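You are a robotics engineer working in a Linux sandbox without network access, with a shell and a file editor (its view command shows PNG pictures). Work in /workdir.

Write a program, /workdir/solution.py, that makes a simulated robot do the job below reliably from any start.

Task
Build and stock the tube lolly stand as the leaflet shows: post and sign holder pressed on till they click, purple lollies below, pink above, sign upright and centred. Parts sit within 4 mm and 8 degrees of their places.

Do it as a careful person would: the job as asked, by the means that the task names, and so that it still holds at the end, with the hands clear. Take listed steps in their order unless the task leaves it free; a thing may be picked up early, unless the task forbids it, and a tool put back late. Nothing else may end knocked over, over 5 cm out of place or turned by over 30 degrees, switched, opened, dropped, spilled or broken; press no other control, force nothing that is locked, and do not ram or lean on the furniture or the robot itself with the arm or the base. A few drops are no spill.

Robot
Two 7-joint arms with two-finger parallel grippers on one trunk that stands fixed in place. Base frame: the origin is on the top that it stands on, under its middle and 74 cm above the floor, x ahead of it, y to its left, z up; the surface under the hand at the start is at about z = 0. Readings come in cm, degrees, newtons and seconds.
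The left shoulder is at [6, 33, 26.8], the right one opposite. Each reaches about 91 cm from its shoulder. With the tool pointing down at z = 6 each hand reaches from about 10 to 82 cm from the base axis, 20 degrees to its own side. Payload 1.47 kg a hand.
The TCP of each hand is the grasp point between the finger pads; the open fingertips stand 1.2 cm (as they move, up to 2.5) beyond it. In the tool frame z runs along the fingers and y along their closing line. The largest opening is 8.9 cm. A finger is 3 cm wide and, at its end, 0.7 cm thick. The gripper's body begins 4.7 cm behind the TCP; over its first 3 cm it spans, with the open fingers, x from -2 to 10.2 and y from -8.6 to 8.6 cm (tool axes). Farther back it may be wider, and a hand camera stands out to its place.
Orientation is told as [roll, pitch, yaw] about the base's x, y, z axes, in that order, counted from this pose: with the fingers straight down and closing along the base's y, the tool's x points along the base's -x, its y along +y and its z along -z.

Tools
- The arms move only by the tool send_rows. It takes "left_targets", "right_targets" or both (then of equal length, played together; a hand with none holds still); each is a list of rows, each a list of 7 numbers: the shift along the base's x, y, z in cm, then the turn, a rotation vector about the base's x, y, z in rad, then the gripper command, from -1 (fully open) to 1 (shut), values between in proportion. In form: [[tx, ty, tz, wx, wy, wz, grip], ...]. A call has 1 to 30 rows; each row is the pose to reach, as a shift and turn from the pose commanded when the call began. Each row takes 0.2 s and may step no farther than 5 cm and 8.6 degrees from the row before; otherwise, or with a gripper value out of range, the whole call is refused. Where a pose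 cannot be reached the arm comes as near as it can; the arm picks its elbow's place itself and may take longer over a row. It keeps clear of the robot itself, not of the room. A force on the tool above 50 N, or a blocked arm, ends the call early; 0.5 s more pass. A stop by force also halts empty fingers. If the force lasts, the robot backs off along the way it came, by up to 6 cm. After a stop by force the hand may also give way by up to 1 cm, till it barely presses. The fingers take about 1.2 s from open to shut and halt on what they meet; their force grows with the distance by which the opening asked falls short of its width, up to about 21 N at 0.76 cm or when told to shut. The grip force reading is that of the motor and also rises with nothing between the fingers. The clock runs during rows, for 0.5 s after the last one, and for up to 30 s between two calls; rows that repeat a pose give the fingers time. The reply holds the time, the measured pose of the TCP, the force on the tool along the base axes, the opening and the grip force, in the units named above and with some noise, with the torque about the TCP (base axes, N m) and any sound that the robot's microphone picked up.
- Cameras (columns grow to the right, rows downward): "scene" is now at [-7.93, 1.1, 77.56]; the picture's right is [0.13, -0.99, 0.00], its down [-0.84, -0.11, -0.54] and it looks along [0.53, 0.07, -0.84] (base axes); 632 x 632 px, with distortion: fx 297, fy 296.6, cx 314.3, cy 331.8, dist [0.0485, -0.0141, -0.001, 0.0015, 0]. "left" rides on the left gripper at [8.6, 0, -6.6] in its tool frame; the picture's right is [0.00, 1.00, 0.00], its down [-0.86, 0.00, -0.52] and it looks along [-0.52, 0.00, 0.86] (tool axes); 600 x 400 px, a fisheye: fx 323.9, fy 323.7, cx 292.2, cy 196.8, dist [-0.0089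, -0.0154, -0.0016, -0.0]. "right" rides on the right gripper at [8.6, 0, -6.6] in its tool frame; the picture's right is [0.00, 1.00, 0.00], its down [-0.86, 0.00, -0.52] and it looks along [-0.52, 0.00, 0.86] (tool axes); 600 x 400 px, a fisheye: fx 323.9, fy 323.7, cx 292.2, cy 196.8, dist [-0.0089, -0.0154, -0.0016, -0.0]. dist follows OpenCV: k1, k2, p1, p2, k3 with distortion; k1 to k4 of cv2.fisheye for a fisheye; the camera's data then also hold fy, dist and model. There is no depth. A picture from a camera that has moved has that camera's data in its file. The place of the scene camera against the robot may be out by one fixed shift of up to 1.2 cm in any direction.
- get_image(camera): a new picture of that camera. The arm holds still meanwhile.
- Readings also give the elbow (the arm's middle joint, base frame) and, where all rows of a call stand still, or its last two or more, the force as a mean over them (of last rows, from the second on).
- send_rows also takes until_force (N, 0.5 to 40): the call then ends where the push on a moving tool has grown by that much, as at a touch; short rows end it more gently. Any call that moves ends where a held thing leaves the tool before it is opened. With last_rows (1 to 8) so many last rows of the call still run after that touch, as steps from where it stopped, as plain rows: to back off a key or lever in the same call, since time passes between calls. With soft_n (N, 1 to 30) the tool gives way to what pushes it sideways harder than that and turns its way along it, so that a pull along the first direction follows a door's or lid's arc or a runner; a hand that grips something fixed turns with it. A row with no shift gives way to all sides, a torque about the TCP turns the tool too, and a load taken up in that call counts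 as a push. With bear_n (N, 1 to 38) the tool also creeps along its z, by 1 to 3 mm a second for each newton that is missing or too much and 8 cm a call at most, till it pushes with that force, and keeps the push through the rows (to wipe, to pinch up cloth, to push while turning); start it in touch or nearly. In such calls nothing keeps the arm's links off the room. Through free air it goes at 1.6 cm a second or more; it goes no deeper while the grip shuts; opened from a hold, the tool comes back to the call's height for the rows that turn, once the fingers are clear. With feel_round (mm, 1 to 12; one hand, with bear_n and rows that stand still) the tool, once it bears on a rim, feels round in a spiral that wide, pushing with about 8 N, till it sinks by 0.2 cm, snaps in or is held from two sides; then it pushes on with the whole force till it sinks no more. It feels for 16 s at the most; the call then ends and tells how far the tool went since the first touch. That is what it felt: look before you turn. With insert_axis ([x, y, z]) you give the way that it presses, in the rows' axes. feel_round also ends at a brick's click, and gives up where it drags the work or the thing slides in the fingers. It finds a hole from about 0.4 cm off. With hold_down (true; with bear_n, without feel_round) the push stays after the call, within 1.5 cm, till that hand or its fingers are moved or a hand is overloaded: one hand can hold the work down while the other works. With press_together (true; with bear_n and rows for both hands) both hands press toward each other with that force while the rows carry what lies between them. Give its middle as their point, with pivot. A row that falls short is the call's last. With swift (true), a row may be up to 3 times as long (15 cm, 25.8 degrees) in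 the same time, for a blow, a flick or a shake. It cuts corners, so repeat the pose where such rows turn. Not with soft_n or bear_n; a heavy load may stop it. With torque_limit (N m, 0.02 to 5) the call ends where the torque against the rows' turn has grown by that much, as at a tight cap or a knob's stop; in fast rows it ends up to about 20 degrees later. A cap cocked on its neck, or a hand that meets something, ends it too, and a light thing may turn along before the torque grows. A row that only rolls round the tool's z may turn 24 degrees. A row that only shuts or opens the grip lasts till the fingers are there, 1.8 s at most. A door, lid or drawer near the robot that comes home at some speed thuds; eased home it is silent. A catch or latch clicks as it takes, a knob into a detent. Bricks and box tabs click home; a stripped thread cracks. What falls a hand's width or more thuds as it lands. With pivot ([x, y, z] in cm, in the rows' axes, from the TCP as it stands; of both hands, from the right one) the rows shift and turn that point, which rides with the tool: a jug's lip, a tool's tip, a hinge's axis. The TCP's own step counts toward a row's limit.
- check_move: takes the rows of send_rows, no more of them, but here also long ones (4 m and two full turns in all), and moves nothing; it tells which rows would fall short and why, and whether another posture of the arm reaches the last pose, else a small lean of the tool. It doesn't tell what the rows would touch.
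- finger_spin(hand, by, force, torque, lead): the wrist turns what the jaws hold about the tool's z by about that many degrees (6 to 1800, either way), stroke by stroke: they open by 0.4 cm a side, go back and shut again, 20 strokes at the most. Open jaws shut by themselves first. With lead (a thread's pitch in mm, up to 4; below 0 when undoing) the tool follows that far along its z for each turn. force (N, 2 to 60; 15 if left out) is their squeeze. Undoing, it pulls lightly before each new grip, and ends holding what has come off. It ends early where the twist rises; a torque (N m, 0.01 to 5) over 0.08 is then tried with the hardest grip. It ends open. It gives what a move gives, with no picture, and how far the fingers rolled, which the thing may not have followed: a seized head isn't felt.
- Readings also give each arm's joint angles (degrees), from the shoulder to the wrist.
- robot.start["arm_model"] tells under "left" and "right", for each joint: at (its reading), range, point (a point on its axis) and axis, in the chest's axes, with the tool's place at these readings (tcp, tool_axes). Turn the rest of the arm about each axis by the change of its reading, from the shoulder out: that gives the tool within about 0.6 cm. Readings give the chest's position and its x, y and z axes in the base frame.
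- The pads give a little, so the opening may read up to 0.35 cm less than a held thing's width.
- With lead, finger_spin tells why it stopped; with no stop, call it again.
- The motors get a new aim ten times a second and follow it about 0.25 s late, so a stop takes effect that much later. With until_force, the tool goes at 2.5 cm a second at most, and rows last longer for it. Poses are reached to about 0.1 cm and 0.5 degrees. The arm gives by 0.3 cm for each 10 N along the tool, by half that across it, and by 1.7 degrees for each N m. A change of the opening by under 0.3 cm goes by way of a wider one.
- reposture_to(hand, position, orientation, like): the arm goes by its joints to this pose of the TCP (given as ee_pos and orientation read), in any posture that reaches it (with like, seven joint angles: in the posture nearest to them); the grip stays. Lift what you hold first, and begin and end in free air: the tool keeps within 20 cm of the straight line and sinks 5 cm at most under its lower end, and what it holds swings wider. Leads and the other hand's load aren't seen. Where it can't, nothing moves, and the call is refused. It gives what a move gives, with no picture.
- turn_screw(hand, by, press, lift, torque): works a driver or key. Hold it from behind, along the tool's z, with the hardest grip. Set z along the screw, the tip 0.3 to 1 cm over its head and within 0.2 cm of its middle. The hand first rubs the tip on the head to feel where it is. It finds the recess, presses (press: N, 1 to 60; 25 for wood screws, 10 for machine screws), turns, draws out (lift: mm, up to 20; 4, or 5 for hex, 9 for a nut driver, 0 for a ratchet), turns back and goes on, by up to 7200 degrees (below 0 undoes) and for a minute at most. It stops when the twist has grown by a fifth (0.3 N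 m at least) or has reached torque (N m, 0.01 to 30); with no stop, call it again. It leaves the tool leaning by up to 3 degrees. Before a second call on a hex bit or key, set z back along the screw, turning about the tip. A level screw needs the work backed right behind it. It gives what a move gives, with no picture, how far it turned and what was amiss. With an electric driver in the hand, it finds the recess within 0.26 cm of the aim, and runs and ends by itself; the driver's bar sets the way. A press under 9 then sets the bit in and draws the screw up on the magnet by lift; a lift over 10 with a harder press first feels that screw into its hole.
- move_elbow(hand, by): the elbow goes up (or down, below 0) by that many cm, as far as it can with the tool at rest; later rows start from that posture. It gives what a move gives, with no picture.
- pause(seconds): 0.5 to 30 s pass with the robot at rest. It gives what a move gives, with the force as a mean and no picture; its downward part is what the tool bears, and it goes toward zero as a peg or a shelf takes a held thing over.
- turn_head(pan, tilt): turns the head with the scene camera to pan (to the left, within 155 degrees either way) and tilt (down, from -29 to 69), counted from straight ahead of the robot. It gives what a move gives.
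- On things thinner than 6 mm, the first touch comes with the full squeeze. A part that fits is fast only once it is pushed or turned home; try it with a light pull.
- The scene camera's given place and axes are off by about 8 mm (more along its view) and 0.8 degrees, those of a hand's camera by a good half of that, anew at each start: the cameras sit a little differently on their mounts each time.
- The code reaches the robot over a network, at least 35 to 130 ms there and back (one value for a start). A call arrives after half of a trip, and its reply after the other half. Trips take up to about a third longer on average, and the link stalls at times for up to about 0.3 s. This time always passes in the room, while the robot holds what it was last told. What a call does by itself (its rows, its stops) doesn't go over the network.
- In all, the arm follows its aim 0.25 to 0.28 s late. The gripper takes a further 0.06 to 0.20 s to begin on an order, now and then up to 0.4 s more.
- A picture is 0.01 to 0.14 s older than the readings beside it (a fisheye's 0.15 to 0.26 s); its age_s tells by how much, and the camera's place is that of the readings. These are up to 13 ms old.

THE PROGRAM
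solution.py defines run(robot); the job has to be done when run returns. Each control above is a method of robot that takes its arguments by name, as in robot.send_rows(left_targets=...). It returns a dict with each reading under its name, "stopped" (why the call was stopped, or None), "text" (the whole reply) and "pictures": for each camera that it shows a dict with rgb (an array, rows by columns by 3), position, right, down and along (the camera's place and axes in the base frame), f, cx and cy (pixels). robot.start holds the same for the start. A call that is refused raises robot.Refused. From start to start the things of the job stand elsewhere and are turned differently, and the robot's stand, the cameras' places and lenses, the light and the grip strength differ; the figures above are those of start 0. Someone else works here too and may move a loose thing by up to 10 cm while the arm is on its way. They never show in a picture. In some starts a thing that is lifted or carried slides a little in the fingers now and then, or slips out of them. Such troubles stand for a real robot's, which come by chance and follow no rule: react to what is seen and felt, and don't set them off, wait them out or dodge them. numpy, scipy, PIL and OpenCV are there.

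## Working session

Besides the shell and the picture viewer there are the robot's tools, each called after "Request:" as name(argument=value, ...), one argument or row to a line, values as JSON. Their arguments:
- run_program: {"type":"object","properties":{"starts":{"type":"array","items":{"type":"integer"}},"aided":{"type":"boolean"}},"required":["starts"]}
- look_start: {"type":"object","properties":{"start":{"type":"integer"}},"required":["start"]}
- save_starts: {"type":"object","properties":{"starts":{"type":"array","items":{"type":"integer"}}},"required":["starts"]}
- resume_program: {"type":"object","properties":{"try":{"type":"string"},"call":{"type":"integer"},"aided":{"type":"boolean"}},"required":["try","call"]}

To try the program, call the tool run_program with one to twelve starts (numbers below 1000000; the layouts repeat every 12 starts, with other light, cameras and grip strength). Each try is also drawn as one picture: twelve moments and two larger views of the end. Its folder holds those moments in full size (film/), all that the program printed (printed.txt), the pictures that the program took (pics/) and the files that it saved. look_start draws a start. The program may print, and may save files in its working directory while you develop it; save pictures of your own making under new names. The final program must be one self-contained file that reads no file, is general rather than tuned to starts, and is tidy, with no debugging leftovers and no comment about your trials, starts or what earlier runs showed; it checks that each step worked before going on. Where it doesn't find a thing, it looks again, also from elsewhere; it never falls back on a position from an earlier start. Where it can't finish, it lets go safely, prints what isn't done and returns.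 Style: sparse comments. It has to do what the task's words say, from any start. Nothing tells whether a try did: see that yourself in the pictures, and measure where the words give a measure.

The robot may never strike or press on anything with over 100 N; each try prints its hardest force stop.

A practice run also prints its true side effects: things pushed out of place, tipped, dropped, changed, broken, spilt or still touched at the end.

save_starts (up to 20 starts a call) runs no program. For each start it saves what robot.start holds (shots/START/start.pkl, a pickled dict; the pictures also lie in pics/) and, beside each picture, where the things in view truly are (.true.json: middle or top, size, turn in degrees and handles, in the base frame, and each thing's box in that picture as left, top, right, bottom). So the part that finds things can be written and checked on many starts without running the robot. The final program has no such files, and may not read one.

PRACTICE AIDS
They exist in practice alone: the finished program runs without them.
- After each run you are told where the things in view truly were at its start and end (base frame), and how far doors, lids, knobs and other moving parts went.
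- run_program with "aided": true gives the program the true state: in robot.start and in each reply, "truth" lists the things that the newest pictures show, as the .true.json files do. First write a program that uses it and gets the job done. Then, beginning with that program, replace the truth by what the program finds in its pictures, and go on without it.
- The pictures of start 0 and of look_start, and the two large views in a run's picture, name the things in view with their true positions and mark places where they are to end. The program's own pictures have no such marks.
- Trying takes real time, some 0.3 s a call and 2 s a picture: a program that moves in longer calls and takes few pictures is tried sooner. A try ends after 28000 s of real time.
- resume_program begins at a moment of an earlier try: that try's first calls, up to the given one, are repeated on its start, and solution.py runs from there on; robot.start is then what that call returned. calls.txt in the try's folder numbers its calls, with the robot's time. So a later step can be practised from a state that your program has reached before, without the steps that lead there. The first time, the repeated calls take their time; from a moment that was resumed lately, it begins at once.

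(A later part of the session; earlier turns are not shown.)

```bash
cd /workdir && cat src/c_vision.py src/c_zsearch.py
```

```text
# ---------------------------------------------------------------- pictures

def ramp(x, low, high):
    return np.clip((x - low) / (high - low), 0, 1)


def sample(image, uv):
    flat = np.asarray(uv, np.float32).reshape(-1, uv.shape[-2], 2)
    return cv2.remap(image, flat, None, cv2.INTER_LINEAR, borderMode=cv2.BORDER_CONSTANT)


class Camera:
    """What a run learns about one hand camera: the error of its mount and the table's colour in it."""

    def __init__(self):
        self.mount, self.tints = np.eye(4), []


class View:
    """A fisheye picture with its camera's place."""

    def __init__(self, picture, camera, screens):
        axes = np.array([picture[k] for k in ("right", "down", "along")], float).T
        self.told = frame(picture["position"], Rotation.from_matrix(axes).as_matrix())
        self.focal, self.centre = np.array([picture["f"], picture["fy"]]), np.array([picture["cx"], picture["cy"]])
        self.lens, self.camera, self.screens = [float(k) for k in picture["dist"][:4]], camera, screens
        self.rgb = np.asarray(picture["rgb"])[..., :3]
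        self.size = np.array(self.rgb.shape[1::-1])
        self.cache = {}

    @property
    def pose(self):
        return self.told @ self.camera.mount

    def bend(self, angle):
        a, k = np.minimum(angle, 1.3) ** 2, self.lens
        return 1 + a * (k[0] + a * (k[1] + a * (k[2] + a * k[3])))

    def pixels(self, local):
        radius = np.hypot(local[..., 0], local[..., 1]) + 1e-6
        angle = np.arctan2(radius, local[..., 2])
        scale = (angle * self.bend(angle) / radius)[..., None]
        return local[..., :2] * scale * self.focal.astype(local.dtype) + self.centre.astype(local.dtype)

    def project(self, points):
        return self.pixels(apply(inverse(self.pose), points))

    def rays(self, uv):
        m = (np.asarray(uv, float) - self.centre) / self.focal
        angle = bent = np.linalg.norm(m, axis=-1) + 1e-9
        for _ in range(5):
            angle = bent / self.bend(angle)
        return np.concatenate([m * (np.sin(angle) / bent)[..., None], np.cos(angle)[..., None]], -1) @ self.pose[:3, :3].T

    def shows(self, uv, border=4):
        return ((uv > border) & (uv < self.size - 1 - border)).all(-1) & (np.linalg.norm(uv - self.centre, axis=-1) < 315)

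    def kept(self, name, make):
        if name not in self.cache:
            self.cache[name] = make()
        return self.cache[name]

    def sharp(self):
        return self.kept("sharp", lambda: cv2.GaussianBlur(self.rgb.astype(np.float32), (0, 0), 0.7))

    def raw_tint(self):
        """Log of red over green, of blue over green, and of green."""
        def make():
            c = np.log(cv2.GaussianBlur(self.rgb.astype(np.float32), (0, 0), 1.0) + 4)
            return np.dstack([c[..., 0] - c[..., 1], c[..., 2] - c[..., 1], c[..., 1]])
        return self.kept("raw", make)

    def tint(self):
        return self.raw_tint() - np.median(self.camera.tints, 0).astype(np.float32)

    def learn_table(self):
        grid = np.mgrid[0:60:2, -44:56:2, 0:1].reshape(3, -1).T
        uv = self.project(grid)
        self.camera.tints.append(np.median(sample(self.raw_tint(), uv[self.shows(uv)])[0], 0))

    def colour(self, paint):
        """How much each pixel looks like that paint, from 0 to 1."""
        def make():
            red, blue, light = self.tint().transpose(2, 0, 1)
            lit = ramp(light, -2.4, -1.9)
            if paint == "teal":
                return ramp(-red, 0.12, 0.4) * ramp(-np.abs(blue - 0.03), -0.4, -0.25) * lit
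            if paint in ("purple", "pink"):
                hue = np.degrees(np.arctan2(blue, red))
                fit = ramp(hue, 41, 48) * ramp(-hue, -95, -80) if paint == "purple" else ramp(-hue, -47, -40) * ramp(hue, 10, 20)
                return fit * ramp(np.hypot(red, blue), 0.22, 0.5) * lit
            if paint == "wood":
                return ramp(red, 0.08, 0.16) * ramp(-blue, 0.06, 0.14) * ramp(-red, -0.6, -0.45) * lit
            if paint == "paper":
                return ramp(blue - red, 0.05, 0.11) * ramp(light, -1.0, -0.7) * ramp(-np.hypot(red, blue), -0.36, -0.28)
            if paint == "wrapper":
                return ramp(blue + red, 0.03, 0.2) * ramp(blue, -0.04, 0.0) * lit
            plain = ((np.abs(red) < 0.09) & (np.abs(blue) < 0.12) & (light > -1)).astype(np.float32)
            yellow = cv2.GaussianBlur(-blue - red, (0, 0), 1.0)
            yellow -= cv2.blur(yellow * plain, (81, 81)) / (cv2.blur(plain, (81, 81)) + 0.05)
            return ramp(yellow, 0.025, 0.08) * ramp(-np.abs(red - 0.02), -0.15, -0.09) * ramp(-blue, 0.01, 0.05) * ramp(light, -1.3, -1)
        return self.kept(paint, lambda: make().astype(np.float32))

    def open_pixels(self):
        """1 where neither the fingers nor the robot's columns are in the picture."""
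        def make():
            uv = np.mgrid[0:self.size[1]:4, 0:self.size[0]:4][::-1].transpose(1, 2, 0) + 1.5
            rays, free = self.rays(uv).reshape(-1, 3), self.shows(uv, 0)
            for solid in in_line(self.screens, self.pose[:3, 3], rays):
                free &= np.isinf(solid.hit(self.pose[:3, 3], rays, 0.25)).reshape(free.shape)
            return cv2.resize(free.astype(np.float32), tuple(self.size))
        return self.kept("open", make)


# ---------------------------------------------------------------- fitting shapes to edges

class Edges:
    """The edges that a part should show in a view, and where the picture has them."""

    def __init__(self, view, kind, pose, reach, others=()):
        self.view, eye = view, view.pose[:3, 3]
        own = [s.moved(pose) for s in SHAPES[kind]]
        spacing = round(max(np.linalg.norm(own[0].centre - eye) / 70, 0.04 * own[0].half.max(), 0.2), 1)
        points, tangents, bevelled = (np.vstack(a) for a in zip(*(s.edges(eye, spacing) for s in own if s.paint or kind in LOLLIES)))
        ranges, sight = np.linalg.norm(points - eye, axis=1), unit(points - eye)
        solids = own + in_line(others, eye, sight)
        seen = view.shows(view.project(points), reach + 3) & (np.abs((tangents * sight).sum(1)) < 0.97)
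        for solid in solids:
            if solid.paint != "hole":
                seen &= solid.hit(eye, sight, -0.02) > ranges - 0.05
        for screen in in_line(view.screens, eye, sight):
            seen &= screen.hit(eye, sight, 0.08 + reach * 0.01) > ranges - 0.05
        points, tangents, bevelled, sight = points[seen], tangents[seen], bevelled[seen], sight[seen]

        # What lies just to either side of each edge tells whether it shows, and how.
        across = unit(np.cross(tangents, sight))
        beside = unit(np.vstack([points - 0.05 * across, points + 0.05 * across]) - eye)
        index, upness = (a.reshape(2, -1) for a in first_hit(solids, eye, beside))
        paint = np.array([s.paint or "" for s in solids] + [""])[index]
        shade = np.where(paint == "hole", -2, upness)
        paint = np.where(paint == "hole", "teal", paint)
        mine = (index >= 0) & (index < len(own))
        telling = np.where(mine.all(0) | (mine & (paint != "")).any(0), mine & (paint != ""), mine[::-1] & (paint == "teal"))
        outline = paint[0] != paint[1]
        crease = ~outline & np.isin(paint[0], ("teal", "cream")) & (np.abs(shade[0] - shade[1]) > 0.45)
        flip = np.where(outline, ~telling[0], shade[1] > shade[0])
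        keep = telling.any(0) & (outline | crease)

        points, across = bevelled[keep], (across * np.where(flip, -1, 1)[:, None])[keep]
        self.local, self.outline = apply(inverse(pose), points), outline[keep]
        self.expected = view.project(points)
        along = unit(view.project(points + 0.01 * tangents[keep]) - self.expected)
        self.normal = along[:, ::-1] * (1, -1)
        self.normal *= np.sign(((view.project(points + 0.01 * across) - self.expected) * self.normal).sum(1))[:, None]
        self.weight, self.found = np.zeros(len(points)), self.expected
        if len(points):
            self.search(np.where(flip, paint[1], paint[0])[keep], reach)

    def search(self, paints, reach):
        step = 0.5 if reach < 8 else 1.0
        offsets = np.arange(-reach - 2, reach + 2.01, step)
        uv = self.expected[:, None] + offsets[:, None] * self.normal[:, None]
        along = self.normal[:, None, ::-1] * (1, -1)
        rgb = sum(sample(self.view.sharp(), uv + k * along) for k in (-1, 0, 1)) / 3
        slope = np.gradient(rgb, step, axis=1) / (rgb.mean((1, 2), keepdims=True) + 10)
        strength = np.where(self.outline[:, None], np.linalg.norm(slope, axis=2) / 1.7, -slope.mean(2))
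        gate = np.ones_like(strength)
        for paint in set(paints):
            rows = paints == paint
            image = self.view.colour(paint)
            inner, outer = (sample(image, uv[rows] + k * self.normal[rows, None]) for k in (-2.5, 2.5))
            floor = 0.15 * (paint == "cream")
            gate[rows] = np.maximum(np.where(self.outline[rows, None], inner - 0.8 * outer, inner), floor)
        merit = np.sqrt(np.clip(strength, 0, 0.25)) * gate * np.exp(-0.7 * (offsets / reach) ** 2)
        peak = (strength[:, 1:-1] >= strength[:, :-2]) & (strength[:, 1:-1] > strength[:, 2:])
        merit = merit[:, 1:-1] * peak * (np.abs(offsets[1:-1]) <= reach)
        i, j = np.arange(len(merit)), merit.argmax(1) + 1
        a, b, c = strength[i, j - 1], strength[i, j], strength[i, j + 1]
        offset = offsets[j] + step * np.clip((a - c) / (2 * (a - 2 * b + c) - 1e-9), -0.5, 0.5)
        self.found = self.expected + offset[:, None] * self.normal
        self.weight = ramp(b, 0.012, 0.05) * ramp(gate[i, j], 0.05, 0.5) * (merit.max(1) > 0)

    def misfit(self, pose, eye):
        uv = self.view.pixels(apply(inverse(eye) @ pose, self.local))
        return ((uv - self.found) * self.normal).sum(1)


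class Fit:
    """Robust least squares of edge misfits. `scene(x)` lists (view, camera pose, kind, part pose)."""

    def __init__(self, scene, spread, reaches, others=(), on_round=None):
        spread = np.append(spread, 0.4)  # the last unknown is by how many pixels blur swells an outline
        x = np.zeros(len(spread))
        for reach in reaches:
            if on_round:
                on_round(x[:-1])
            edges = [Edges(view, kind, pose, reach, others) for view, _, kind, pose in scene(x[:-1])]
            trust = np.concatenate([e.weight for e in edges])
            outline = np.concatenate([e.outline for e in edges])

            def misfit(y):
                return np.concatenate([e.misfit(pose, eye) for e, (_, eye, _, pose) in zip(edges, scene(y[:-1]))]) + y[-1] * outline

            r = misfit(x)
            jac = np.column_stack([(misfit(x + 1e-3 * d) - r) / 1e-3 for d in np.eye(len(x))])
            start, noise = x.copy(), max(1.0, reach / 2.5)
            for soft in np.geomspace(reach, max(0.5, reach / 5), 5):
                w = trust / (1 + ((r + jac @ (x - start)) / soft) ** 2) / noise ** 2
                info = jac.T @ (jac * w[:, None]) + np.diag(spread ** -2.0)
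                x = start - np.linalg.solve(info, jac.T @ (w * r) + start / spread ** 2)
        agree = trust * np.exp(-0.5 * (misfit(x) / 1.0) ** 2)
        cuts = np.cumsum([len(e.weight) for e in edges])[:-1]
        self.x, self.error = x[:-1], np.sqrt(np.diag(np.linalg.inv(info)))[:-1]
        self.count, self.agreeing = len(agree), agree.sum()
        self.support = self.agreeing / max(self.count, 25)
        self.each = [a.sum() / max(len(a), 15) for a in np.split(agree, cuts)]
        self.edges = edges


def middle_of(kind):
    """The middle of what is seen best of a part."""
    return np.mean([s.pose[:3, 3] for s in SHAPES[kind] if s.paint], 0)


def fit_part(views, kind, pose, spread, reaches, others=(), about=None):
    """Refine a pose. `spread` is the doubt about shifts (cm) and turns (degrees) in the frame `about`."""
    about = pose @ frame(middle_of(kind)) if about is None else about
    spread = np.array(spread, float)
    free, rest, eyes = spread > 0, inverse(about) @ pose, [v.pose for v in views]

    def place(x):
        full = np.zeros(6)
        full[free] = x
        return about @ twist(full) @ rest

    def scene(x):
        placed = place(x)
        return [(view, eye, kind, placed) for view, eye in zip(views, eyes)]

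    fit = Fit(scene, spread[free], reaches, others)
    fit.pose = place(fit.x)
    return fit


def views_of(views, point, most=6):
    """The views that show a point best."""
    def clear(view):
        uv = view.project(point)
        return view.shows(uv, 15) and sample(view.open_pixels(), uv[None])[0, 0] > 0.5
    return sorted(filter(clear, views), key=lambda v: np.linalg.norm(v.pose[:3, 3] - point))[:most]


def table_edge(views, side):
    """The y at which the first long line runs along the table on one side, or None."""
    ys, xs = side * np.arange(44, 80, 0.5), np.arange(14, 56, 1.0)
    grid = np.stack(np.broadcast_arrays(xs, ys[:, None], 0.0), -1)
    steps, counts = np.zeros((len(ys) - 2, len(xs))), np.full((len(ys) - 2, len(xs)), 1e-3)
    for view in views:
        uv = view.project(grid)
        light = sample(view.raw_tint()[..., 2], uv)
        seen = (sample(view.open_pixels(), uv) > 0.99) & (np.abs(view.pose[1, 3] - ys[:, None]) < 45)
        seen = seen[2:] & seen[:-2]
        steps += np.abs(light[2:] - light[:-2]) * seen
        counts += seen
    lines = np.nonzero(np.percentile(steps / counts, 35, axis=1) > 0.07)[0]
    return ys[lines[0] + 1] if len(lines) else None


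# ---------------------------------------------------------------- finding things

def silhouette(view, solids, grow=2):
    mask = np.zeros(view.size[::-1], np.uint8)
    for solid in solids:
        uv = view.project(solid.edges(view.pose[:3, 3], 2.5)[0])
        if view.shows(uv, -30).any():
            cv2.fillConvexPoly(mask, cv2.convexHull(np.round(uv).astype(np.int32)), 1)
    return cv2.dilate(mask, np.ones((2 * grow + 1,) * 2, np.uint8))


@functools.cache
def probes(kind, count=90):
    """Points inside a part's main paint, and points a little outside it."""
    solids = [s for s in SHAPES[kind] if s.paint == SHAPES[kind][0].paint]
    if kind == "sign":
        solids = [box(11, 0.3, 4, 9), box(11, 0.3, 0, 2)]
    span = np.array([s.pose[:3, 3] + k * (np.abs(s.pose[:3, :3]) @ s.half + 2) for s in solids for k in (-1, 1)])
    points = np.random.default_rng(0).uniform(span.min(0), span.max(0), (30000, 3))
    away = distance_to(solids, points)
    inside, around = points[away < 0][:count], points[(away > 0.9) & (away < 1.8)]
    if kind in ("foot", "tier", "tray", "block"):
        inside, around = points[(away < 0) & (points[:, 2] < 1.8)][:count], around[(around[:, 2] > 0) & (around[:, 2] < 1)]
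    elif kind in ("sign", "leaflet"):
        around = around[np.abs(solids[0].local(around)[:, np.argmin(solids[0].half)]) < 0.5]
    return inside[np.argsort(inside[:, 2])], around[:count]


def rests(kind, fallen):
    """The ways a part may stand, or lie when it has fallen."""
    def turned(poses, period, step):
        return [upright(0, 0, 0, yaw) @ pose for pose in poses for yaw in range(0, period, step)]

    def lying(height, roll=0, slope=0):
        return frame((0, 0, height), turn("y", 90 - slope) @ turn("z", roll))

    if kind == "holder":
        return turned([frame((0, 0, 0.3))], 180, 20) + turned(
            [lying(0.8, 90, -2), lying(1.6, 90, -8), lying(0.8, 90, 15), lying(2.6, 90), lying(1.0, 0, 9), lying(2.0)], 360, 12)
    if kind in LOLLIES:
        return turned([lying(z, 0, slope) for z, slope in ((1.1, 0), (1.3, 15), (3.6, -20), (2.9, 0))], 360, 15) if fallen \
            else [frame((0, 0, z)) for z in (0.2, 1.8)]
    if kind == "post":
        return turned([lying(z, 0, slope) for z, slope in ((1.2, 0), (0.8, 10), (3.2, -10), (3, 0), (1, 25), (6, -22))], 360, 8) \
            if fallen else [frame((0, 0, 0.8))]
    if kind == "sign":
        leaning = [frame((0, 0, z), turn("x", lean)) for z, lean in ((0.2, 90), (2.2, 90), (0.2, 75), (2.4, 104), (0.2, 55), (0.2, 35))]
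        return turned(leaning, 360, 8) if fallen else turned([frame((0, 0, 0.6))], 180, 6)
    if kind == "tier" and fallen:
        return turned([frame((0, 0, 5.7 * np.sin(np.radians(lean))), turn("y", lean)) for lean in (12, 25, 45)], 360, 20) \
            + [frame((0, 0, 2.2)), frame((0, 0, 2.4), turn("y", 180))]
    if kind == "leaflet":
        return [upright(0, 0, 0, yaw) for yaw in range(-15, 16, 3)]
    return turned([np.eye(4)], {"tray": 90, "block": 360}.get(kind, 1), 10)


def floor_under(point, solids):
    """Height of what a thing at this point stands on."""
    start = point + 0.5 * UP
    drops = [s.hit(start, -UP[None])[0] for s in solids]
    return max([0.0] + [start[2] - d for d in drops if d > 0])


def refit(views, kind, pose, others, doubt=0.5, reaches=(9, 5, 3, 2)):
    """A part that stands stays on its floor; one that leans or lies may be anyhow."""
    spin = 0 if kind in LOLLIES else 15
    if lean_of(pose) > 1:
        return fit_part(views, kind, pose, doubt * np.array([1, 1, 1, 15, 15, spin]), reaches, others)
    height = pose[2, 3] if kind in ("post", "sign") else floor_under(pose[:3, 3], others)
    return fit_part(views, kind, upright(*pose[:2, 3], height, yaw_of(pose)), doubt * np.array([1, 1, 0, 0, 0, spin]), reaches, others)


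def best_spin(views, kind, pose, others):
    """Fit a part whose turn about its own axis is not known well."""
    def best(start, yaws, reaches):
        return max((refit(views, kind, start @ upright(0, 0, 0, yaw), others, 0.4, reaches) for yaw in yaws), key=lambda f: f.agreeing)

    if kind == "leaflet":
        return refit(views, kind, pose, others, 1.5, (24, 12, 6, 3))
    if kind == "post":
        return best(refit(views, kind, pose, others).pose, range(-80, 81, 20), (4, 2))
    if kind in ("foot", "tier"):
        plate = refit(views, kind + " plate", pose, others).pose
        return best(best(plate, range(-40, 41, 10), (5, 2)).pose, (0, 90), (2,))
    return refit(views, kind, pose, others)


def wrapper_seen(views, pose):
    """How well the views show a lolly's printed wrapper where the pose puts it."""
    points = apply(pose, [(x, 0.5 * y, z) for z in np.arange(0.8, 4.3, 0.4) for x in (-0.4, 0.4) for y in (-1, 0, 1)])
    return np.mean([sample(v.colour("wrapper"), v.project(points)).mean() for v in views])


class Search:
    """Finds parts by the share of the views that see their paint in each half-centimetre cell."""

    CELL = 0.5

    def __init__(self, views, low, high):
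        self.views, self.corner = views, np.r_[low, 0.25]
        self.size = (*np.ceil((np.asarray(high) - low) / self.CELL).astype(int), 32)

    def maps(self):
        """The pixel of each cell in each view."""
        cells = np.indices(self.size, np.float32).reshape(3, self.size[0], -1).transpose(1, 2, 0)
        cells = cells * np.float32(self.CELL) + self.corner.astype(np.float32)
        backs = [inverse(view.pose).astype(np.float32) for view in self.views]
        return [np.round(v.pixels(cells @ b[:3, :3].T + b[:3, 3])).astype(np.int16) for v, b in zip(self.views, backs)]

    def share(self, paint, known):
        """Pixels that known things of that paint account for have no vote."""
        total = np.zeros((*self.maps[0].shape[:2], 2), np.float32)
        for view, uv in zip(self.views, self.maps):
            spare = 1 - silhouette(view, [s for s in known if s.paint in (paint, "paper")])
            beside_fingers = ramp(view.tint()[..., 2], -1.6, -1.2) * (paint not in ("paper", "cream"))
            vote = view.colour(paint) * np.maximum(view.open_pixels(), beside_fingers) * spare
            ballots = np.dstack([vote, np.maximum(vote, view.open_pixels() * np.maximum(spare, 0.15))])
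            total += cv2.remap(ballots.astype(np.float32), uv, None, cv2.INTER_NEAREST)
        return (total[..., 0] / (total[..., 1] + 0.7)).reshape(self.size)

    def guesses(self, kind, share, poses, most):
        """Each pose, slid over the table, is scored by its paint inside less its paint around."""
        inside, around = probes(kind)
        anchor = inside[np.linalg.norm(inside - inside.mean(0) - 0.3 * UP, axis=1).argmin()]
        seeds_at = [np.argwhere(share[:, :, level] > 0.2) for level in range(self.size[2])]
        found = []
        for pose in poses:
            origin = apply(pose, anchor)
            seeds = seeds_at[int(np.clip(round((origin[2] - self.corner[2]) / self.CELL), 0, self.size[2] - 1))]
            score = np.zeros(len(seeds))
            for points, sign in ((inside, 1), (around, -1)):
                cells = np.round((apply(pose, points) - (*origin[:2], self.corner[2])) / self.CELL).astype(int)
                cells = cells[(cells[:, 2] >= 0) & (cells[:, 2] < self.size[2])]
                i, j = (np.clip(seeds[:, None, k] + cells[:, k], 0, self.size[k] - 1) for k in (0, 1))
                score += sign * share[i, j, cells[:, 2]].sum(1) / max(len(cells), 1)
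            for k in np.argsort(-score)[:3 if len(poses) > 20 else 100]:
                if score[k] > 0.1:
                    found.append((score[k], shifted(pose, (*(seeds[k] * self.CELL + self.corner[:2] - origin[:2]), 0))))
        found = sorted(found, key=lambda f: -f[0])[:600]
        if kind in LOLLIES and len(poses) > 20:
            found = sorted(((s + wrapper_seen(self.views_of(kind, p), p) - 0.2, p) for s, p in found[:100] if self.views_of(kind, p)),
                           key=lambda f: -f[0])
        chosen = []
        for score, pose in found:
            if score > 0.6 * found[0][0] and len(chosen) < most and all(differ(kind, pose, other, 1.2, 20) for _, other in chosen):
                chosen.append((score, pose))
        return chosen

    def views_of(self, kind, pose):
        return self.views if kind == "leaflet" else views_of(self.views, apply(pose, middle_of(kind)), 5)

    def find(self, kind, known):
        """The fit that best accounts for paint that the known things leave over, or None."""
        share, fits = self.share(SHAPES[kind][0].paint, known), []
        for fallen in (False, True) if kind in ("tier", "post", "sign", *LOLLIES) else (False,):
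            for score, pose in self.guesses(kind, share, rests(kind, fallen), 8 if fallen or kind == "holder" else 3):
                views = self.views_of(kind, pose)
                if len(views) > 1:
                    fit = best_spin(views, kind, pose, known)
                    fit.merit = fit.support + 0.5 * score
                    fits.append(fit)
            if any(f.support > 0.45 for f in fits):
                break
        return max((f for f in fits if f.support > (0.1 if kind in FIXTURES else 0.25)), key=lambda f: f.merit, default=None)


def differ(kind, a, b, distance, degrees):
    """Whether two poses of a part are apart by more than that, its symmetry aside."""
    turned = a[:3, :3].T @ b[:3, :3]
    spin = 0 if kind in LOLLIES else abs(wrap(yaw_of(turned), 180))
    return np.linalg.norm(apply(a, middle_of(kind)) - apply(b, middle_of(kind))) > distance or max(lean_of(turned), spin) > degrees


def calibrate(views, parts, reaches, others=()):
    """Fit the cameras' mounts together with the places of parts that stand flat."""
    cameras = list(dict.fromkeys(v.camera for v in views))
    mounts = [c.mount for c in cameras]
    pairs = [(v, i) for i, part in enumerate(parts) for c in cameras
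             for v in views_of([v for v in views if v.camera is c], part.pose[:3, 3], 9)]

    def unpack(x):
        return ({c: m @ twist(x[6 * i:6 * i + 6]) for i, (c, m) in enumerate(zip(cameras, mounts))},
                [p.pose @ upright(a, b, 0, yaw) for p, (a, b, yaw) in zip(parts, x[6 * len(cameras):].reshape(-1, 3))])

    def scene(x):
        mount, poses = unpack(x)
        return [(v, v.told @ mount[v.camera], parts[i].kind, poses[i]) for v, i in pairs]

    def adopt(x):
        for camera, mount in unpack(x)[0].items():
            camera.mount = mount

    fit = Fit(scene, [0.4, 0.4, 0.4, 0.6, 0.6, 0.6] * len(cameras) + [1, 1, 5] * len(parts), reaches, others, adopt)
    adopt(fit.x)
    for part, pose in zip(parts, unpack(fit.x)[1]):
        part.pose = pose
    return fit
```

```bash
cd /workdir && cat src/d_motion.py src/e_arm.py src/f_plan.py
```

```text
# ---------------------------------------------------------------- robot model

CAMERA_AT = np.array([8.6, 0.0, -6.6])
CAMERA_PITCH = 31.2


def tool_axes(yaw, pitch=0.0):
    """Tool whose camera faces `yaw`; a positive pitch swings the fingers back towards the camera."""
    return turn("z", yaw) @ turn("y", pitch) @ TOOL_DOWN


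def viewpoint(target, yaw, pitch, distance):
    """Tool pose from which the hand camera has `target` in the middle of its picture."""
    axes = tool_axes(yaw, pitch)
    along = axes @ turn("y", -CAMERA_PITCH)[:, 2]
    return frame(np.asarray(target, float) - distance * along - axes @ CAMERA_AT, axes)


def fingertip(width):
    """How far the fingertips stand beyond the TCP."""
    return np.sqrt(5.5 ** 2 - (width / 2 - 0.9) ** 2) - 3.0


def gripper_balls(width):
    """The gripper as balls (x, y, z, radius) in the tool frame."""
    tip, half = fingertip(width), width / 2
    knee = np.array([np.interp(width, [0, 4.5, 8.9], v) for v in ([4.4, 6.4, 7.8], [-4.2, -5.1, -6.6])])
    root = np.array([half + 1.1, tip - 4.5])
    balls = []
    for side in (-1, 1):
        balls += [(x, side * (half + 0.35), tip - z, 0.36) for x in (-1.2, -0.6, 0, 0.6, 1.2) for z in (0.35, 0.9)]
        balls += [(x, side * (half + 0.65), tip - z, 0.68) for x in (-0.95, 0, 0.95) for z in (1.65, 2.6, 3.6)]
        for t in np.linspace(0, 1, 5):
            y, z = root + t * (knee - root)
            balls += [(x * (1 - t), side * y, z, 0.95) for x in (-0.7, 0.7)]
    balls += [(x, y, -6.0, 1.5) for x in (-1, 1) for y in (-4, -2, 0, 2, 4)]
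    balls += [(0, y, -8.8, 3.2) for y in (-2.4, 0, 2.4)]
    balls += [(0, y, -12.5, 3.9) for y in (-1.4, 1.4)]
    balls += [(0, 0, -17, 5.2), (-3.8, 0, -9, 2.3), (-3.8, 0, -11, 2.3), (6, 0, -10.5, 1.5)]
    balls += [(9.0, y, -7.8, 2.1) for y in (-0.8, 0.8)]
    return np.array(balls)


class Chain:
    """Kinematics of one arm, for batches of joint angles in degrees."""

    # Balls round the right arm's links when it points straight up: link, place from the shoulder, radius.
    LINKS = np.array(
        [(1, 0, 0, 0, 5.5), (2, 0, 7, 0, 5.3), (2, 0, 8, 6, 4.7), (2, 0, 6.5, 12, 4.9), (2, 0, 1.5, 14, 5),
         (2, 0, 0, 19, 4.8), (3, 2, 0, 24, 5), (3, 5.2, 0, 29.3, 5.5), (4, 5.2, -7, 29.3, 5.2), (4, 2, -8, 35, 4.5),
         (4, -1, -6.5, 40, 4.7), (4, -2.5, -1.5, 42, 4.8), (4, -2.5, 0, 47, 4.5), (5, -2.5, 0, 52, 4.5),
         (5, -2.5, 3, 57, 4.6), (5, -2.5, 5.5, 63.5, 4.6), (6, -2.5, -1, 63.5, 4.8), (6, -10.1, 0, 62, 4.8),
         (6, -10.1, 0, 67, 4.5)])

    def __init__(self, start, hand):
        model, chest = start["arm_model"][hand], np.array(start["chest position"], float)
        self.at, self.limits = np.array(model["at"], float), np.array(model["range"], float)
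        self.points, self.axes = np.array(model["point"]) + chest, unit(np.array(model["axis"], float))
        self.cross = np.array([np.cross(np.eye(3), a) for a in self.axes])
        self.tool = frame(np.array(model["tcp"]) + chest, Rotation.from_matrix(np.array(model["tool_axes"]).T).as_matrix())
        self.shoulder, self.sense = self.points[0], np.sign(self.axes[0, 2])
        stretched = self.links(np.zeros((1, 7)))[0]
        self.ball_link = self.LINKS[:, 0].astype(int) - 1
        self.ball_at = np.array([inverse(stretched[j]) @ np.r_[self.shoulder + b[1:4] * (1, self.sense, 1), 1]
                                 for j, b in zip(self.ball_link, self.LINKS)])

    def links(self, q):
        angle = np.radians(q - self.at)[..., None, None]
        rotation = np.eye(3) + np.sin(angle) * self.cross + (1 - np.cos(angle)) * (self.cross @ self.cross)
        m = np.zeros((len(q), 7, 4, 4))
        m[..., :3, :3], m[..., 3, 3] = rotation, 1
        m[..., :3, 3] = self.points - np.einsum("njab,jb->nja", rotation, self.points)
        for j in range(1, 7):
            m[:, j] = m[:, j - 1] @ m[:, j]
        return m

    def forward(self, q):
        return self.links(np.atleast_2d(q))[:, 6] @ self.tool

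    def balls(self, q, tool_balls):
        """Centres of the links' balls and of the balls that ride on the tool."""
        m = self.links(q)
        tool = m[:, 6] @ self.tool
        return (np.einsum("nbij,bj->nbi", m[:, self.ball_link], self.ball_at)[..., :3],
                np.einsum("nij,bj->nbi", tool[:, :3, :3], tool_balls[:, :3]) + tool[:, None, :3, 3])

    def solve(self, poses, seed=None):
        """Elbow-up joint angles for tool poses, and which of them are reached inside the limits."""
        poses = np.asarray(poses).reshape(-1, 4, 4)
        if seed is None:
            q = np.tile([0.0, -10, 0, 110, 0, 70, 0], (len(poses), 1))
            wrist = poses[:, :3, 3] - 22 * poses[:, :3, 2] - self.shoulder
            q[:, 0] = self.sense * np.degrees(np.arctan2(wrist[:, 1], wrist[:, 0]))
            spin = np.swapaxes(self.forward(q)[:, :3, :3], 1, 2) @ poses[:, :3, :3]
            roll = np.arctan2(spin[:, 1, 0] - spin[:, 0, 1], spin[:, 0, 0] + spin[:, 1, 1])
            q[:, 6] = np.degrees(roll) * np.sign(self.axes[6] @ self.tool[:3, 2])
        else:
            q = np.broadcast_to(seed, (len(poses), 7)).copy()
        miss, busy = np.ones(len(q)), np.arange(len(q))
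        for _ in range(40):
            m = self.links(q[busy])
            tool = m[:, 6] @ self.tool
            error = np.c_[(poses[busy, :3, 3] - tool[:, :3, 3]) / 30,
                          rotvec(poses[busy, :3, :3] @ np.swapaxes(tool[:, :3, :3], 1, 2))]
            axes = np.einsum("njab,jb->nja", m[..., :3, :3], self.axes)
            pivots = np.einsum("njab,jb->nja", m[..., :3, :3], self.points) + m[..., :3, 3]
            jac = np.concatenate([np.cross(axes, tool[:, None, :3, 3] - pivots) / 30, axes], 2)
            if seed is None:
                jac[:, 2] = 0
            step = jac @ np.linalg.solve(np.swapaxes(jac, 1, 2) @ jac + 2e-4 * np.eye(6), error[..., None])
            step = np.degrees(step[..., 0])
            miss[busy] = np.linalg.norm(error, axis=1)
            q[busy] += step * np.minimum(1, 25 / (np.abs(step).max(1, keepdims=True) + 1e-9))
            busy = busy[miss[busy] > 3e-4]
            if not len(busy):
                break
        if seed is None:
            q[:, [0, 4, 6]] = wrap(q[:, [0, 4, 6]])
        inside = ((q > self.limits[:, 0] + 5) & (q < self.limits[:, 1] - 5)).all(1)
        return q, inside & (miss < 2e-3)



# ---------------------------------------------------------------- moving

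class Setback(Exception):
    """A step went wrong; the state of things has to be looked at again."""


class Table:
    """The things found so far, and the room round them."""

    def __init__(self):
        self.parts, self.columns = [Part("unseen", np.eye(4))], []
        self.right, self.left, self.back = -47.5, 55.0, 66.0

    def all(self, kind):
        return [p for p in self.parts if p.kind == kind]

    def one(self, kind):
        if not self.all(kind):
            raise Setback(f"the {kind} was not found")
        return self.all(kind)[0]

    def move(self, part, pose):
        """What is seated on a part moves with it."""
        for other in self.parts:
            if other.seat and other.seat.base == part.kind:
                self.move(other, pose @ inverse(part.pose) @ other.pose)
        part.pose = pose

    def solids(self, but=()):
        return [s for p in self.parts if p not in but and not p.lost for s in p.solids()]

    def walls(self):
        """Whatever lies beyond the table's edges counts as wall."""
        return [box(300, 100, 0, 150, y=self.right - 50), box(300, 100, 0, 150, y=self.left + 50),
                box(100, 300, 0, 150, x=self.back + 50)]


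def least_gap(solids, centres, radii, enough=8.0):
    """For each row of balls, its distance from the nearest solid."""
    least = np.full(len(centres), enough)
    for solid in solids:
        rough = np.abs(centres - solid.pose[:3, 3]) - np.abs(solid.pose[:3, :3]) @ solid.half
        rows, balls = np.nonzero(rough.max(-1) - radii < least[:, None])
        np.minimum.at(least, rows, solid.distance(centres[rows, balls]) - radii[balls])
    return least


def outline_points(kind):
    points = np.vstack([s.edges(np.array([40.0, 3, 5]), 1.5)[0] for s in SHAPES[kind] if s.paint != "hole"])
    return points[np.unique(np.round(points / 0.8), axis=0, return_index=True)[1]]


class Link:
    """Calls the robot and keeps its latest readings."""

    def __init__(self, robot):
        self.robot, self.state, self.snaps = robot, robot.start, 0

    def call(self, name, **arguments):
        try:
            reply = getattr(self.robot, name)(**arguments)
        except self.robot.Refused as why:
            raise Setback(f"{name} was refused: {why}")
        if "clock" in reply:
            self.state = reply
            self.snaps += any(sound in str(reply.get("heard")) for sound in ("snap", "click"))
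        return reply


class Arm:
    WIDEST, CRUISE = 8.9, 10.0

    def __init__(self, link, hand, table):
        self.link, self.hand, self.table = link, hand, table
        self.chain, self.camera = Chain(link.state, hand), Camera()
        self.other, self.grip, self.held, self.hold = None, -1.0, None, None
        self.rest = frame((41, self.chain.shoulder[1], 40), tool_axes(180))
        self.rest_joints = self.chain.solve(self.rest)[0]
        table.columns.append(cylinder(5, 0, 31, None, *self.chain.shoulder[:2]))

    def reading(self, name):
        return np.array(self.link.state[f"{self.hand}_{name}"], float)

    @property
    def tool(self):
        return frame(self.reading("ee_pos"),
                     Rotation.from_euler("xyz", self.reading("orientation"), degrees=True).as_matrix() @ TOOL_DOWN)

    @property
    def joints(self):
        return self.reading("joint angles")

    @property
    def width(self):
        return float(self.reading("width"))

    def load(self):
        """The held part as balls in the tool frame."""
        points = apply(self.hold, outline_points(self.held.kind)) if self.held else np.zeros((0, 3))
        return np.c_[points, np.full(len(points), 0.1)]

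    def body(self, resting=False):
        """The arm's links and gripper as ball centres and radii."""
        balls = np.vstack([gripper_balls(self.width), self.load()])
        links, tool = self.chain.balls(self.rest_joints if resting else self.joints[None], balls)
        return np.vstack([links[0], tool[0]]), np.r_[Chain.LINKS[:, 4], balls[:, 3]]

    def tool_gap(self, poses, balls, but=()):
        """Room round the gripper at these poses. Fingertips may come nearer to things than the rest."""
        poses = np.asarray(poses).reshape(-1, 4, 4)
        centres = np.einsum("nij,bj->nbi", poses[:, :3, :3], balls[:, :3]) + poses[:, None, :3, 3]
        radii = balls[:, 3] + 0.25 * np.maximum(balls[:, 3] - 0.7, 0)
        room = self.table.solids((*but, self.held)) + self.table.walls() + TRUNK
        return np.minimum(least_gap(room, centres, radii), (centres[..., 2] - radii).min(1) + 0.3)

    def link_gap(self, q, balls, other_resting=False):
        """Room round the links at these joint angles, and between this arm and itself or the other."""
        links, tool = self.chain.balls(q, balls)
        radii = Chain.LINKS[:, 4]
        least = least_gap(self.table.solids([self.held]) + TRUNK, links[:, 5:], radii[5:]) - 1
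        least = np.minimum(least, least_gap(self.table.walls(), links[:, 4:], radii[4:]))
        least = np.minimum(least, (links[:, 5:, 2] - radii[5:]).min(1) - 1)
        big = (balls[:, 3] > 0.9) | (np.arange(len(balls)) % 4 == 0)
        outer, outer_radii = np.concatenate([links[:, 15:], tool[:, big]], 1), np.r_[radii[15:], balls[big, 3]]
        least = np.minimum(least, least_gap(self.table.columns, outer, outer_radii) - 0.7)
        own = np.linalg.norm(outer[:, :, None] - links[:, None, :6], axis=-1) - outer_radii[:, None] - radii[:6]
        least = np.minimum(least, own.min((1, 2)) - 0.7)
        centres, sizes = self.other.body(other_resting)
        keep = (sizes > 0.9) | (np.arange(len(sizes)) % 4 == 0)
        mine, my_radii = np.concatenate([links[:, 6:15], outer], 1), np.r_[radii[6:15], outer_radii]
        apart = cdist(mine.reshape(-1, 3), centres[keep]) - sizes[keep]
        return np.minimum(least, (apart.min(1).reshape(len(q), -1) - my_radii).min(1) - 1.5)

    def rows(self, rows, **options):
        reply = self.link.call("send_rows", **{f"{self.hand}_targets": [[*map(float, r), self.grip] for r in rows]}, **options)
        self.check_hold(reply)
        return reply

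    def check_hold(self, reply):
        if self.held:
            self.held.pose = self.tool @ self.hold
            if "left the tool" in str(reply["stopped"]) or self.width < 0.5 * self.held_width:
                part, self.held = self.held, None
                part.lost = True
                raise Setback(f"the {part.kind} slipped out of the fingers")

    def glide(self, goal, step=2.5, **options):
        """Straight to a pose. Returns why the move was stopped, if it was."""
        while True:
            start = self.tool
            distance, angle = gap(start, goal)
            count = max(1, int(np.ceil(max(distance / step, angle / min(7.5, 3 * step)))))
            whole = np.r_[goal[:3, 3] - start[:3, 3], rotvec(goal[:3, :3] @ start[:3, :3].T)]
            stopped = self.rows([whole * (i + 1) / count for i in range(min(count, 30))], **options)["stopped"]
            if stopped or count <= 30 or gap(self.tool, goal)[0] > distance - 5 * step:
                return stopped

    def reach(self, goal, step=2.5, within=0.3, **options):
        """Straight to a pose through free air, and there to within so many cm."""
        for _ in range(4):
            distance, angle = gap(self.tool, goal)
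            if distance < within and angle < 8 * within:
                return
            stopped = self.glide(goal, step, **options)
            if stopped:
                raise Setback(f"the {self.hand} hand was stopped on its way: {stopped}")
        distance, angle = gap(self.tool, goal)
        if distance > within + 0.15 or angle > 8 * within + 1:
            raise Setback(f"the {self.hand} hand fell short by {distance:.1f} cm and {angle:.0f} degrees")

    def open_to(self, width):
        self.held, self.grip = None, float(np.clip(1 - 2 * width / self.WIDEST, -1, 1))
        self.rows([np.zeros(6)] * 2)

    def shut(self):
        self.grip = 1.0
        self.rows([np.zeros(6)])
        self.rows([np.zeros(6)] * 2)

    def take(self, part, hold):
        self.held, self.hold, self.held_width = part, hold, self.width
        part.pose, part.seat = self.tool @ hold, None

    def hop(self, q):
        """By the joints, in stretches short enough to stay near the straight line."""
        start = self.joints
        for pieces in range(1, 7):
            places = self.chain.forward(np.linspace(start, q, 6 * pieces + 1))[:, :3, 3]
            bows = np.vstack([places[i:i + 7] - np.linspace(places[i], places[i + 6], 7) for i in range(0, 6 * pieces, 6)])
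            if np.linalg.norm(bows, axis=1).max() < 12 and bows[:, 2].min() > -3:
                break
        for stop in np.linspace(start, q, pieces + 1)[1:]:
            pose = self.chain.forward(stop)[0]
            angles = Rotation.from_matrix(pose[:3, :3] @ TOOL_DOWN).as_euler("xyz", degrees=True)
            reply = self.link.call("reposture_to", hand=self.hand, position=pose[:3, 3].tolist(),
                                   orientation=angles.tolist(), like=stop.tolist())
            self.check_hold(reply)
            if reply["stopped"] or gap(self.tool, pose)[0] > 2:
                raise Setback(f"the {self.hand} arm did not get to its posture: {reply['stopped']}")

    def route(self, goal):
        """A way up, across by the joints and down to the goal that has room; None if there is none."""
        balls, here = np.vstack([gripper_balls(self.width), self.load()]), self.tool

        def room(q):
            return np.minimum(self.tool_gap(self.chain.forward(q), balls), self.link_gap(q, balls))

        def climb(pose, seed):
            """Poses on the way up from a pose, straight or along the tool, with their joint angles."""
            found = []
            for way in (UP, -pose[:3, 2]) if pose[2, 2] > -0.97 else (UP,):
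                poses = [shifted(pose, way * h) for h in range(0, 33, 2)]
                q, fine = self.chain.solve(poses, seed)
                gaps = room(q)
                fine = np.logical_and.accumulate(fine & (gaps > min(gaps[0] - 0.1, 0.8)))
                fine[0] |= seed is not None
                found += [(2 * i, poses[i], q[i], gaps[i]) for i in range(0, 17, 2) if fine[i]]
            return [f for f in found if apply(f[1], balls[:, :3])[:, 2].min() > self.CRUISE] or found

        def passage(*stops):
            legs = [np.linspace(a, b, 3 + int(np.abs(b - a)[:6].max() / 3 + abs(b - a)[6] / 12)) for a, b in zip(stops, stops[1:])]
            return room(np.vstack(legs)).min()

        pairs = sorted(itertools.product(climb(here, self.joints), climb(goal, None)),
                       key=lambda p: max(p[0][0], p[1][0]) + 0.3 * (p[0][0] + p[1][0]))
        best, least = None, min([1.0] + [max(p[k][3] for p in pairs) - 0.2 for k in (0, 1) if pairs])
        for detour in (False, True):
            for a, b in pairs[::5] if detour else pairs:
                for via in self.detours(a[2], b[2]) if detour else [()]:
                    if least < min(a[3], b[3], 2.5) and passage(a[2], *via, b[2]) > least:
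                        best, least = (a[1], [*via, b[2]]), passage(a[2], *via, b[2])
            if best:
                return best

    def detours(self, a, b):
        """Postures high over the table in which the arm can swing and the hand can roll."""
        for away in (36, 48):
            q = self.chain.solve(frame((*(self.chain.shoulder[:2] + (away, 0)), 42), tool_axes(180)))[0][0]
            for share in ((0.5,), (0.15, 0.85)):
                yield [np.r_[a[0] + t * (b[0] - a[0]), q[1:6], a[6] + t * (b[6] - a[6])] for t in share]
            yield [np.r_[q[:6], a[6]], np.r_[q[:6], b[6]]]

    def try_travel(self, goal, within=0.3):
        distance, angle = gap(self.tool, goal)
        if distance > 0.5 or angle > 2:
            route = self.route(goal)
            if route is None:
                return False
            self.reach(route[0], within=1.0)
            for q in route[1]:
                self.hop(q)
        self.reach(goal, within=within)
        return True

    def travel(self, goal, within=0.3):
        """Go to a pose, if need be after the other arm has made way."""
        if not (self.try_travel(goal, within) or self.other.try_travel(self.other.rest) and self.try_travel(goal, within)):
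            raise Setback(f"there is no free way for the {self.hand} arm")

    def park(self):
        self.travel(self.rest, 1.0)
        if not self.held and self.grip > -1:
            self.open_to(self.WIDEST)

    def look(self):
        time.sleep(0.3)  # a picture is older than its readings, so let the arm settle
        picture = self.link.call("get_image", camera=self.hand)["pictures"][self.hand]
        centres, radii = self.other.body()
        limbs = [cylinder(r, z - r, z + r, None, x, y) for (x, y, z), r in zip(centres, radii) if r > 2]
        screens = finger_solids(self.tool, self.width) + finger_solids(self.other.tool, self.other.width)
        return View(picture, self.camera, screens + limbs + self.table.columns + TRUNK)


# ---------------------------------------------------------------- choosing grasps

# Height of the gripped spot, how far the fingertips go past it, the width there, and the turn of the jaws about the part.
GRIPS = {
    "purple": [(6.6, 1.3, 2.12, 0)],
    "pink": [(6.6, 1.3, 2.12, 0)],
    "post": [(12.2, 1.3, 0.83, 0), (8.6, 1.0, 2.06, 0), (8.6, 1.0, 2.06, 90)],
    "tier": [(1.9, 0.8, 2.05, 0)],
    "holder": [(6.9, 1.3, 1.4, 0), (6.9, 1.3, 4.0, 90)],
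    "sign": [(7.6, 1.4, 0.3, 0)],
}


class Grasp:
    """A way for one arm to take a part: the tool's pose in the part's frame, and the openings."""

    def __init__(self, arm, kind, grip, pitch, depth):
        height, _, self.width, yaw = grip
        axes = tool_axes(yaw, pitch)
        self.arm, self.kind = arm, kind
        self.pose = frame(height * UP + axes[:, 2] * (depth - fingertip(self.width)), axes)
        self.opening = self.width + (0.6 if kind == "tier" else 1.6)
        self.cost = abs(pitch) / 15 + (pitch > 0) * 0.2 + 3 * GRIPS[kind].index(grip) + 2 * (grip[1] - depth)


def likenesses(kind):
    """Turns that leave a part as it is."""
    return [upright(0, 0, 0, yaw) for yaw in range(0, 360, 15 if kind in LOLLIES else 180)]


def backed(pose, by):
    return pose @ frame((0, 0, -by))


def pose_costs(arm, poses, opening, but):
    """What speaks against each tool pose: little room on the way in and out, or joints near their limits."""
    balls = gripper_balls(opening)
    costs = np.full(len(poses), np.inf)
    gaps = np.min([arm.tool_gap([backed(p, by) for p in poses], balls, but) for by in (0, 2, 5)], 0)
    own = [s for part in but for s in part.solids()]
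    if own:
        centres = np.array([apply(p, balls[:, :3]) for p in poses])
        gaps[least_gap(own, centres, balls[:, 3] + 0.3 * (balls[:, 3] > 0.9)) < 0.05] = 0
    alive = np.nonzero(gaps > 0.25)[0]
    if len(alive):
        ways = [[poses[i], backed(poses[i], 7), shifted(poses[i], 7 * UP)] for i in alive]
        q, fine = arm.chain.solve(ways)
        room = arm.link_gap(q, balls, other_resting=True).reshape(-1, 3).min(1)
        q, fine = q.reshape(-1, 3, 7), fine.reshape(-1, 3).all(1)
        fine &= (room > 0.5) & (np.ptp(q, axis=1).max(1) < 45)
        slack = np.minimum(q - arm.chain.limits[:, 0], arm.chain.limits[:, 1] - q).min((1, 2))
        roll, wrist = np.abs(q[..., 6]).max(1), np.abs(q[..., 5]).min(1)
        strain = ramp(-slack, -15, -5) + 2 * ramp(roll, 140, 170) + roll / 400 + 2 * ramp(-wrist, -30, -8)
        crowding = 4 * ramp(-gaps[alive], -1.5, -0.25) + ramp(-gaps[alive], -4, -1.5) + 2 * ramp(-room, -4, -0.5)
        stretch = np.linalg.norm([poses[i][:2, 3] - arm.chain.shoulder[:2] for i in alive], axis=1)
        across = -np.sign(arm.chain.shoulder[1]) * np.array([poses[i][1, 3] for i in alive])
        costs[alive] = np.where(fine, strain + crowding + 2 * ramp(stretch, 45, 75) + 3 * ramp(across, 3, 33), np.inf)
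    return costs


def best_turn(arm, kind, places, in_part, opening, but):
    """The cheapest of the tool poses that hold a part at one of `places`: its cost, and the part's pose."""
    turned = [place @ same for place in places for same in likenesses(kind)]
    costs = pose_costs(arm, [t @ in_part for t in turned], opening, but)
    return costs.min(), turned[costs.argmin()]


def plan_grasp(arms, part, goals, support=()):
    """The grasp that suits both where a part is and where it has to go."""
    lying = lean_of(part.pose) > 30
    pitches = (-45, 45, -55, 55, -35, 35, -65, 65) if lying else (0, -15, 15, -30, 30, -45, 45)
    grasps = [Grasp(arm, part.kind, grip, pitch, depth) for arm in arms for grip in GRIPS[part.kind] for pitch in pitches
              for depth in ((grip[1], 0.0, -0.5, -0.9, -1.3) if lying else (grip[1], grip[1] - 0.6))]
    best, least = None, np.inf
    for grasp in sorted(grasps, key=lambda g: g.cost):
        if grasp.cost >= least:
            break
        cost, source = best_turn(grasp.arm, part.kind, [part.pose], grasp.pose, grasp.opening, [part])
        if grasp.cost + cost < least:
            cost += best_turn(grasp.arm, part.kind, goals, grasp.pose, grasp.width + 0.8, [part, *support])[0]
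            if grasp.cost + cost < least:
                best, least = grasp, grasp.cost + cost
                best.part, best.source, best.total = part, source, least
    return best


def choose_viewpoint(arm, target, wishes, but=()):
    """Of the wishes (cost, yaw, pitch, distance), the best free pose with a clear sight of the target."""
    wishes = np.array(wishes, float)
    poses = np.array([viewpoint(target, *w[1:]) for w in wishes])
    balls = np.vstack([gripper_balls(arm.width), arm.load()])
    q, fine = arm.chain.solve(poses)
    room = np.minimum(arm.tool_gap(poses, balls), arm.link_gap(q, balls))
    eyes = poses[:, :3, :3] @ CAMERA_AT + poses[:, :3, 3]
    sight = target + unit(eyes - target)[:, None] * np.linspace(3.0, wishes[:, 3] - 6, 12).T[..., None]
    centres, radii = arm.other.body()
    clear = (cdist(sight.reshape(-1, 3), centres) - radii).min(1).reshape(len(q), -1).min(1)
    clear = np.minimum(clear, least_gap(arm.table.solids(but) + arm.table.columns + TRUNK, sight, np.zeros(12)))
    costs = wishes[:, 0] + 4 * ramp(-clear, -1.2, 0) + 2 * ramp(-room, -4, -2) + np.abs(q - arm.joints).max(1) / 250
    costs += 2 * ramp(-np.abs(q[:, 5]), -25, -8)
    return [poses[i] for i in np.argsort(costs) if fine[i] and room[i] > 2][:3]
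```

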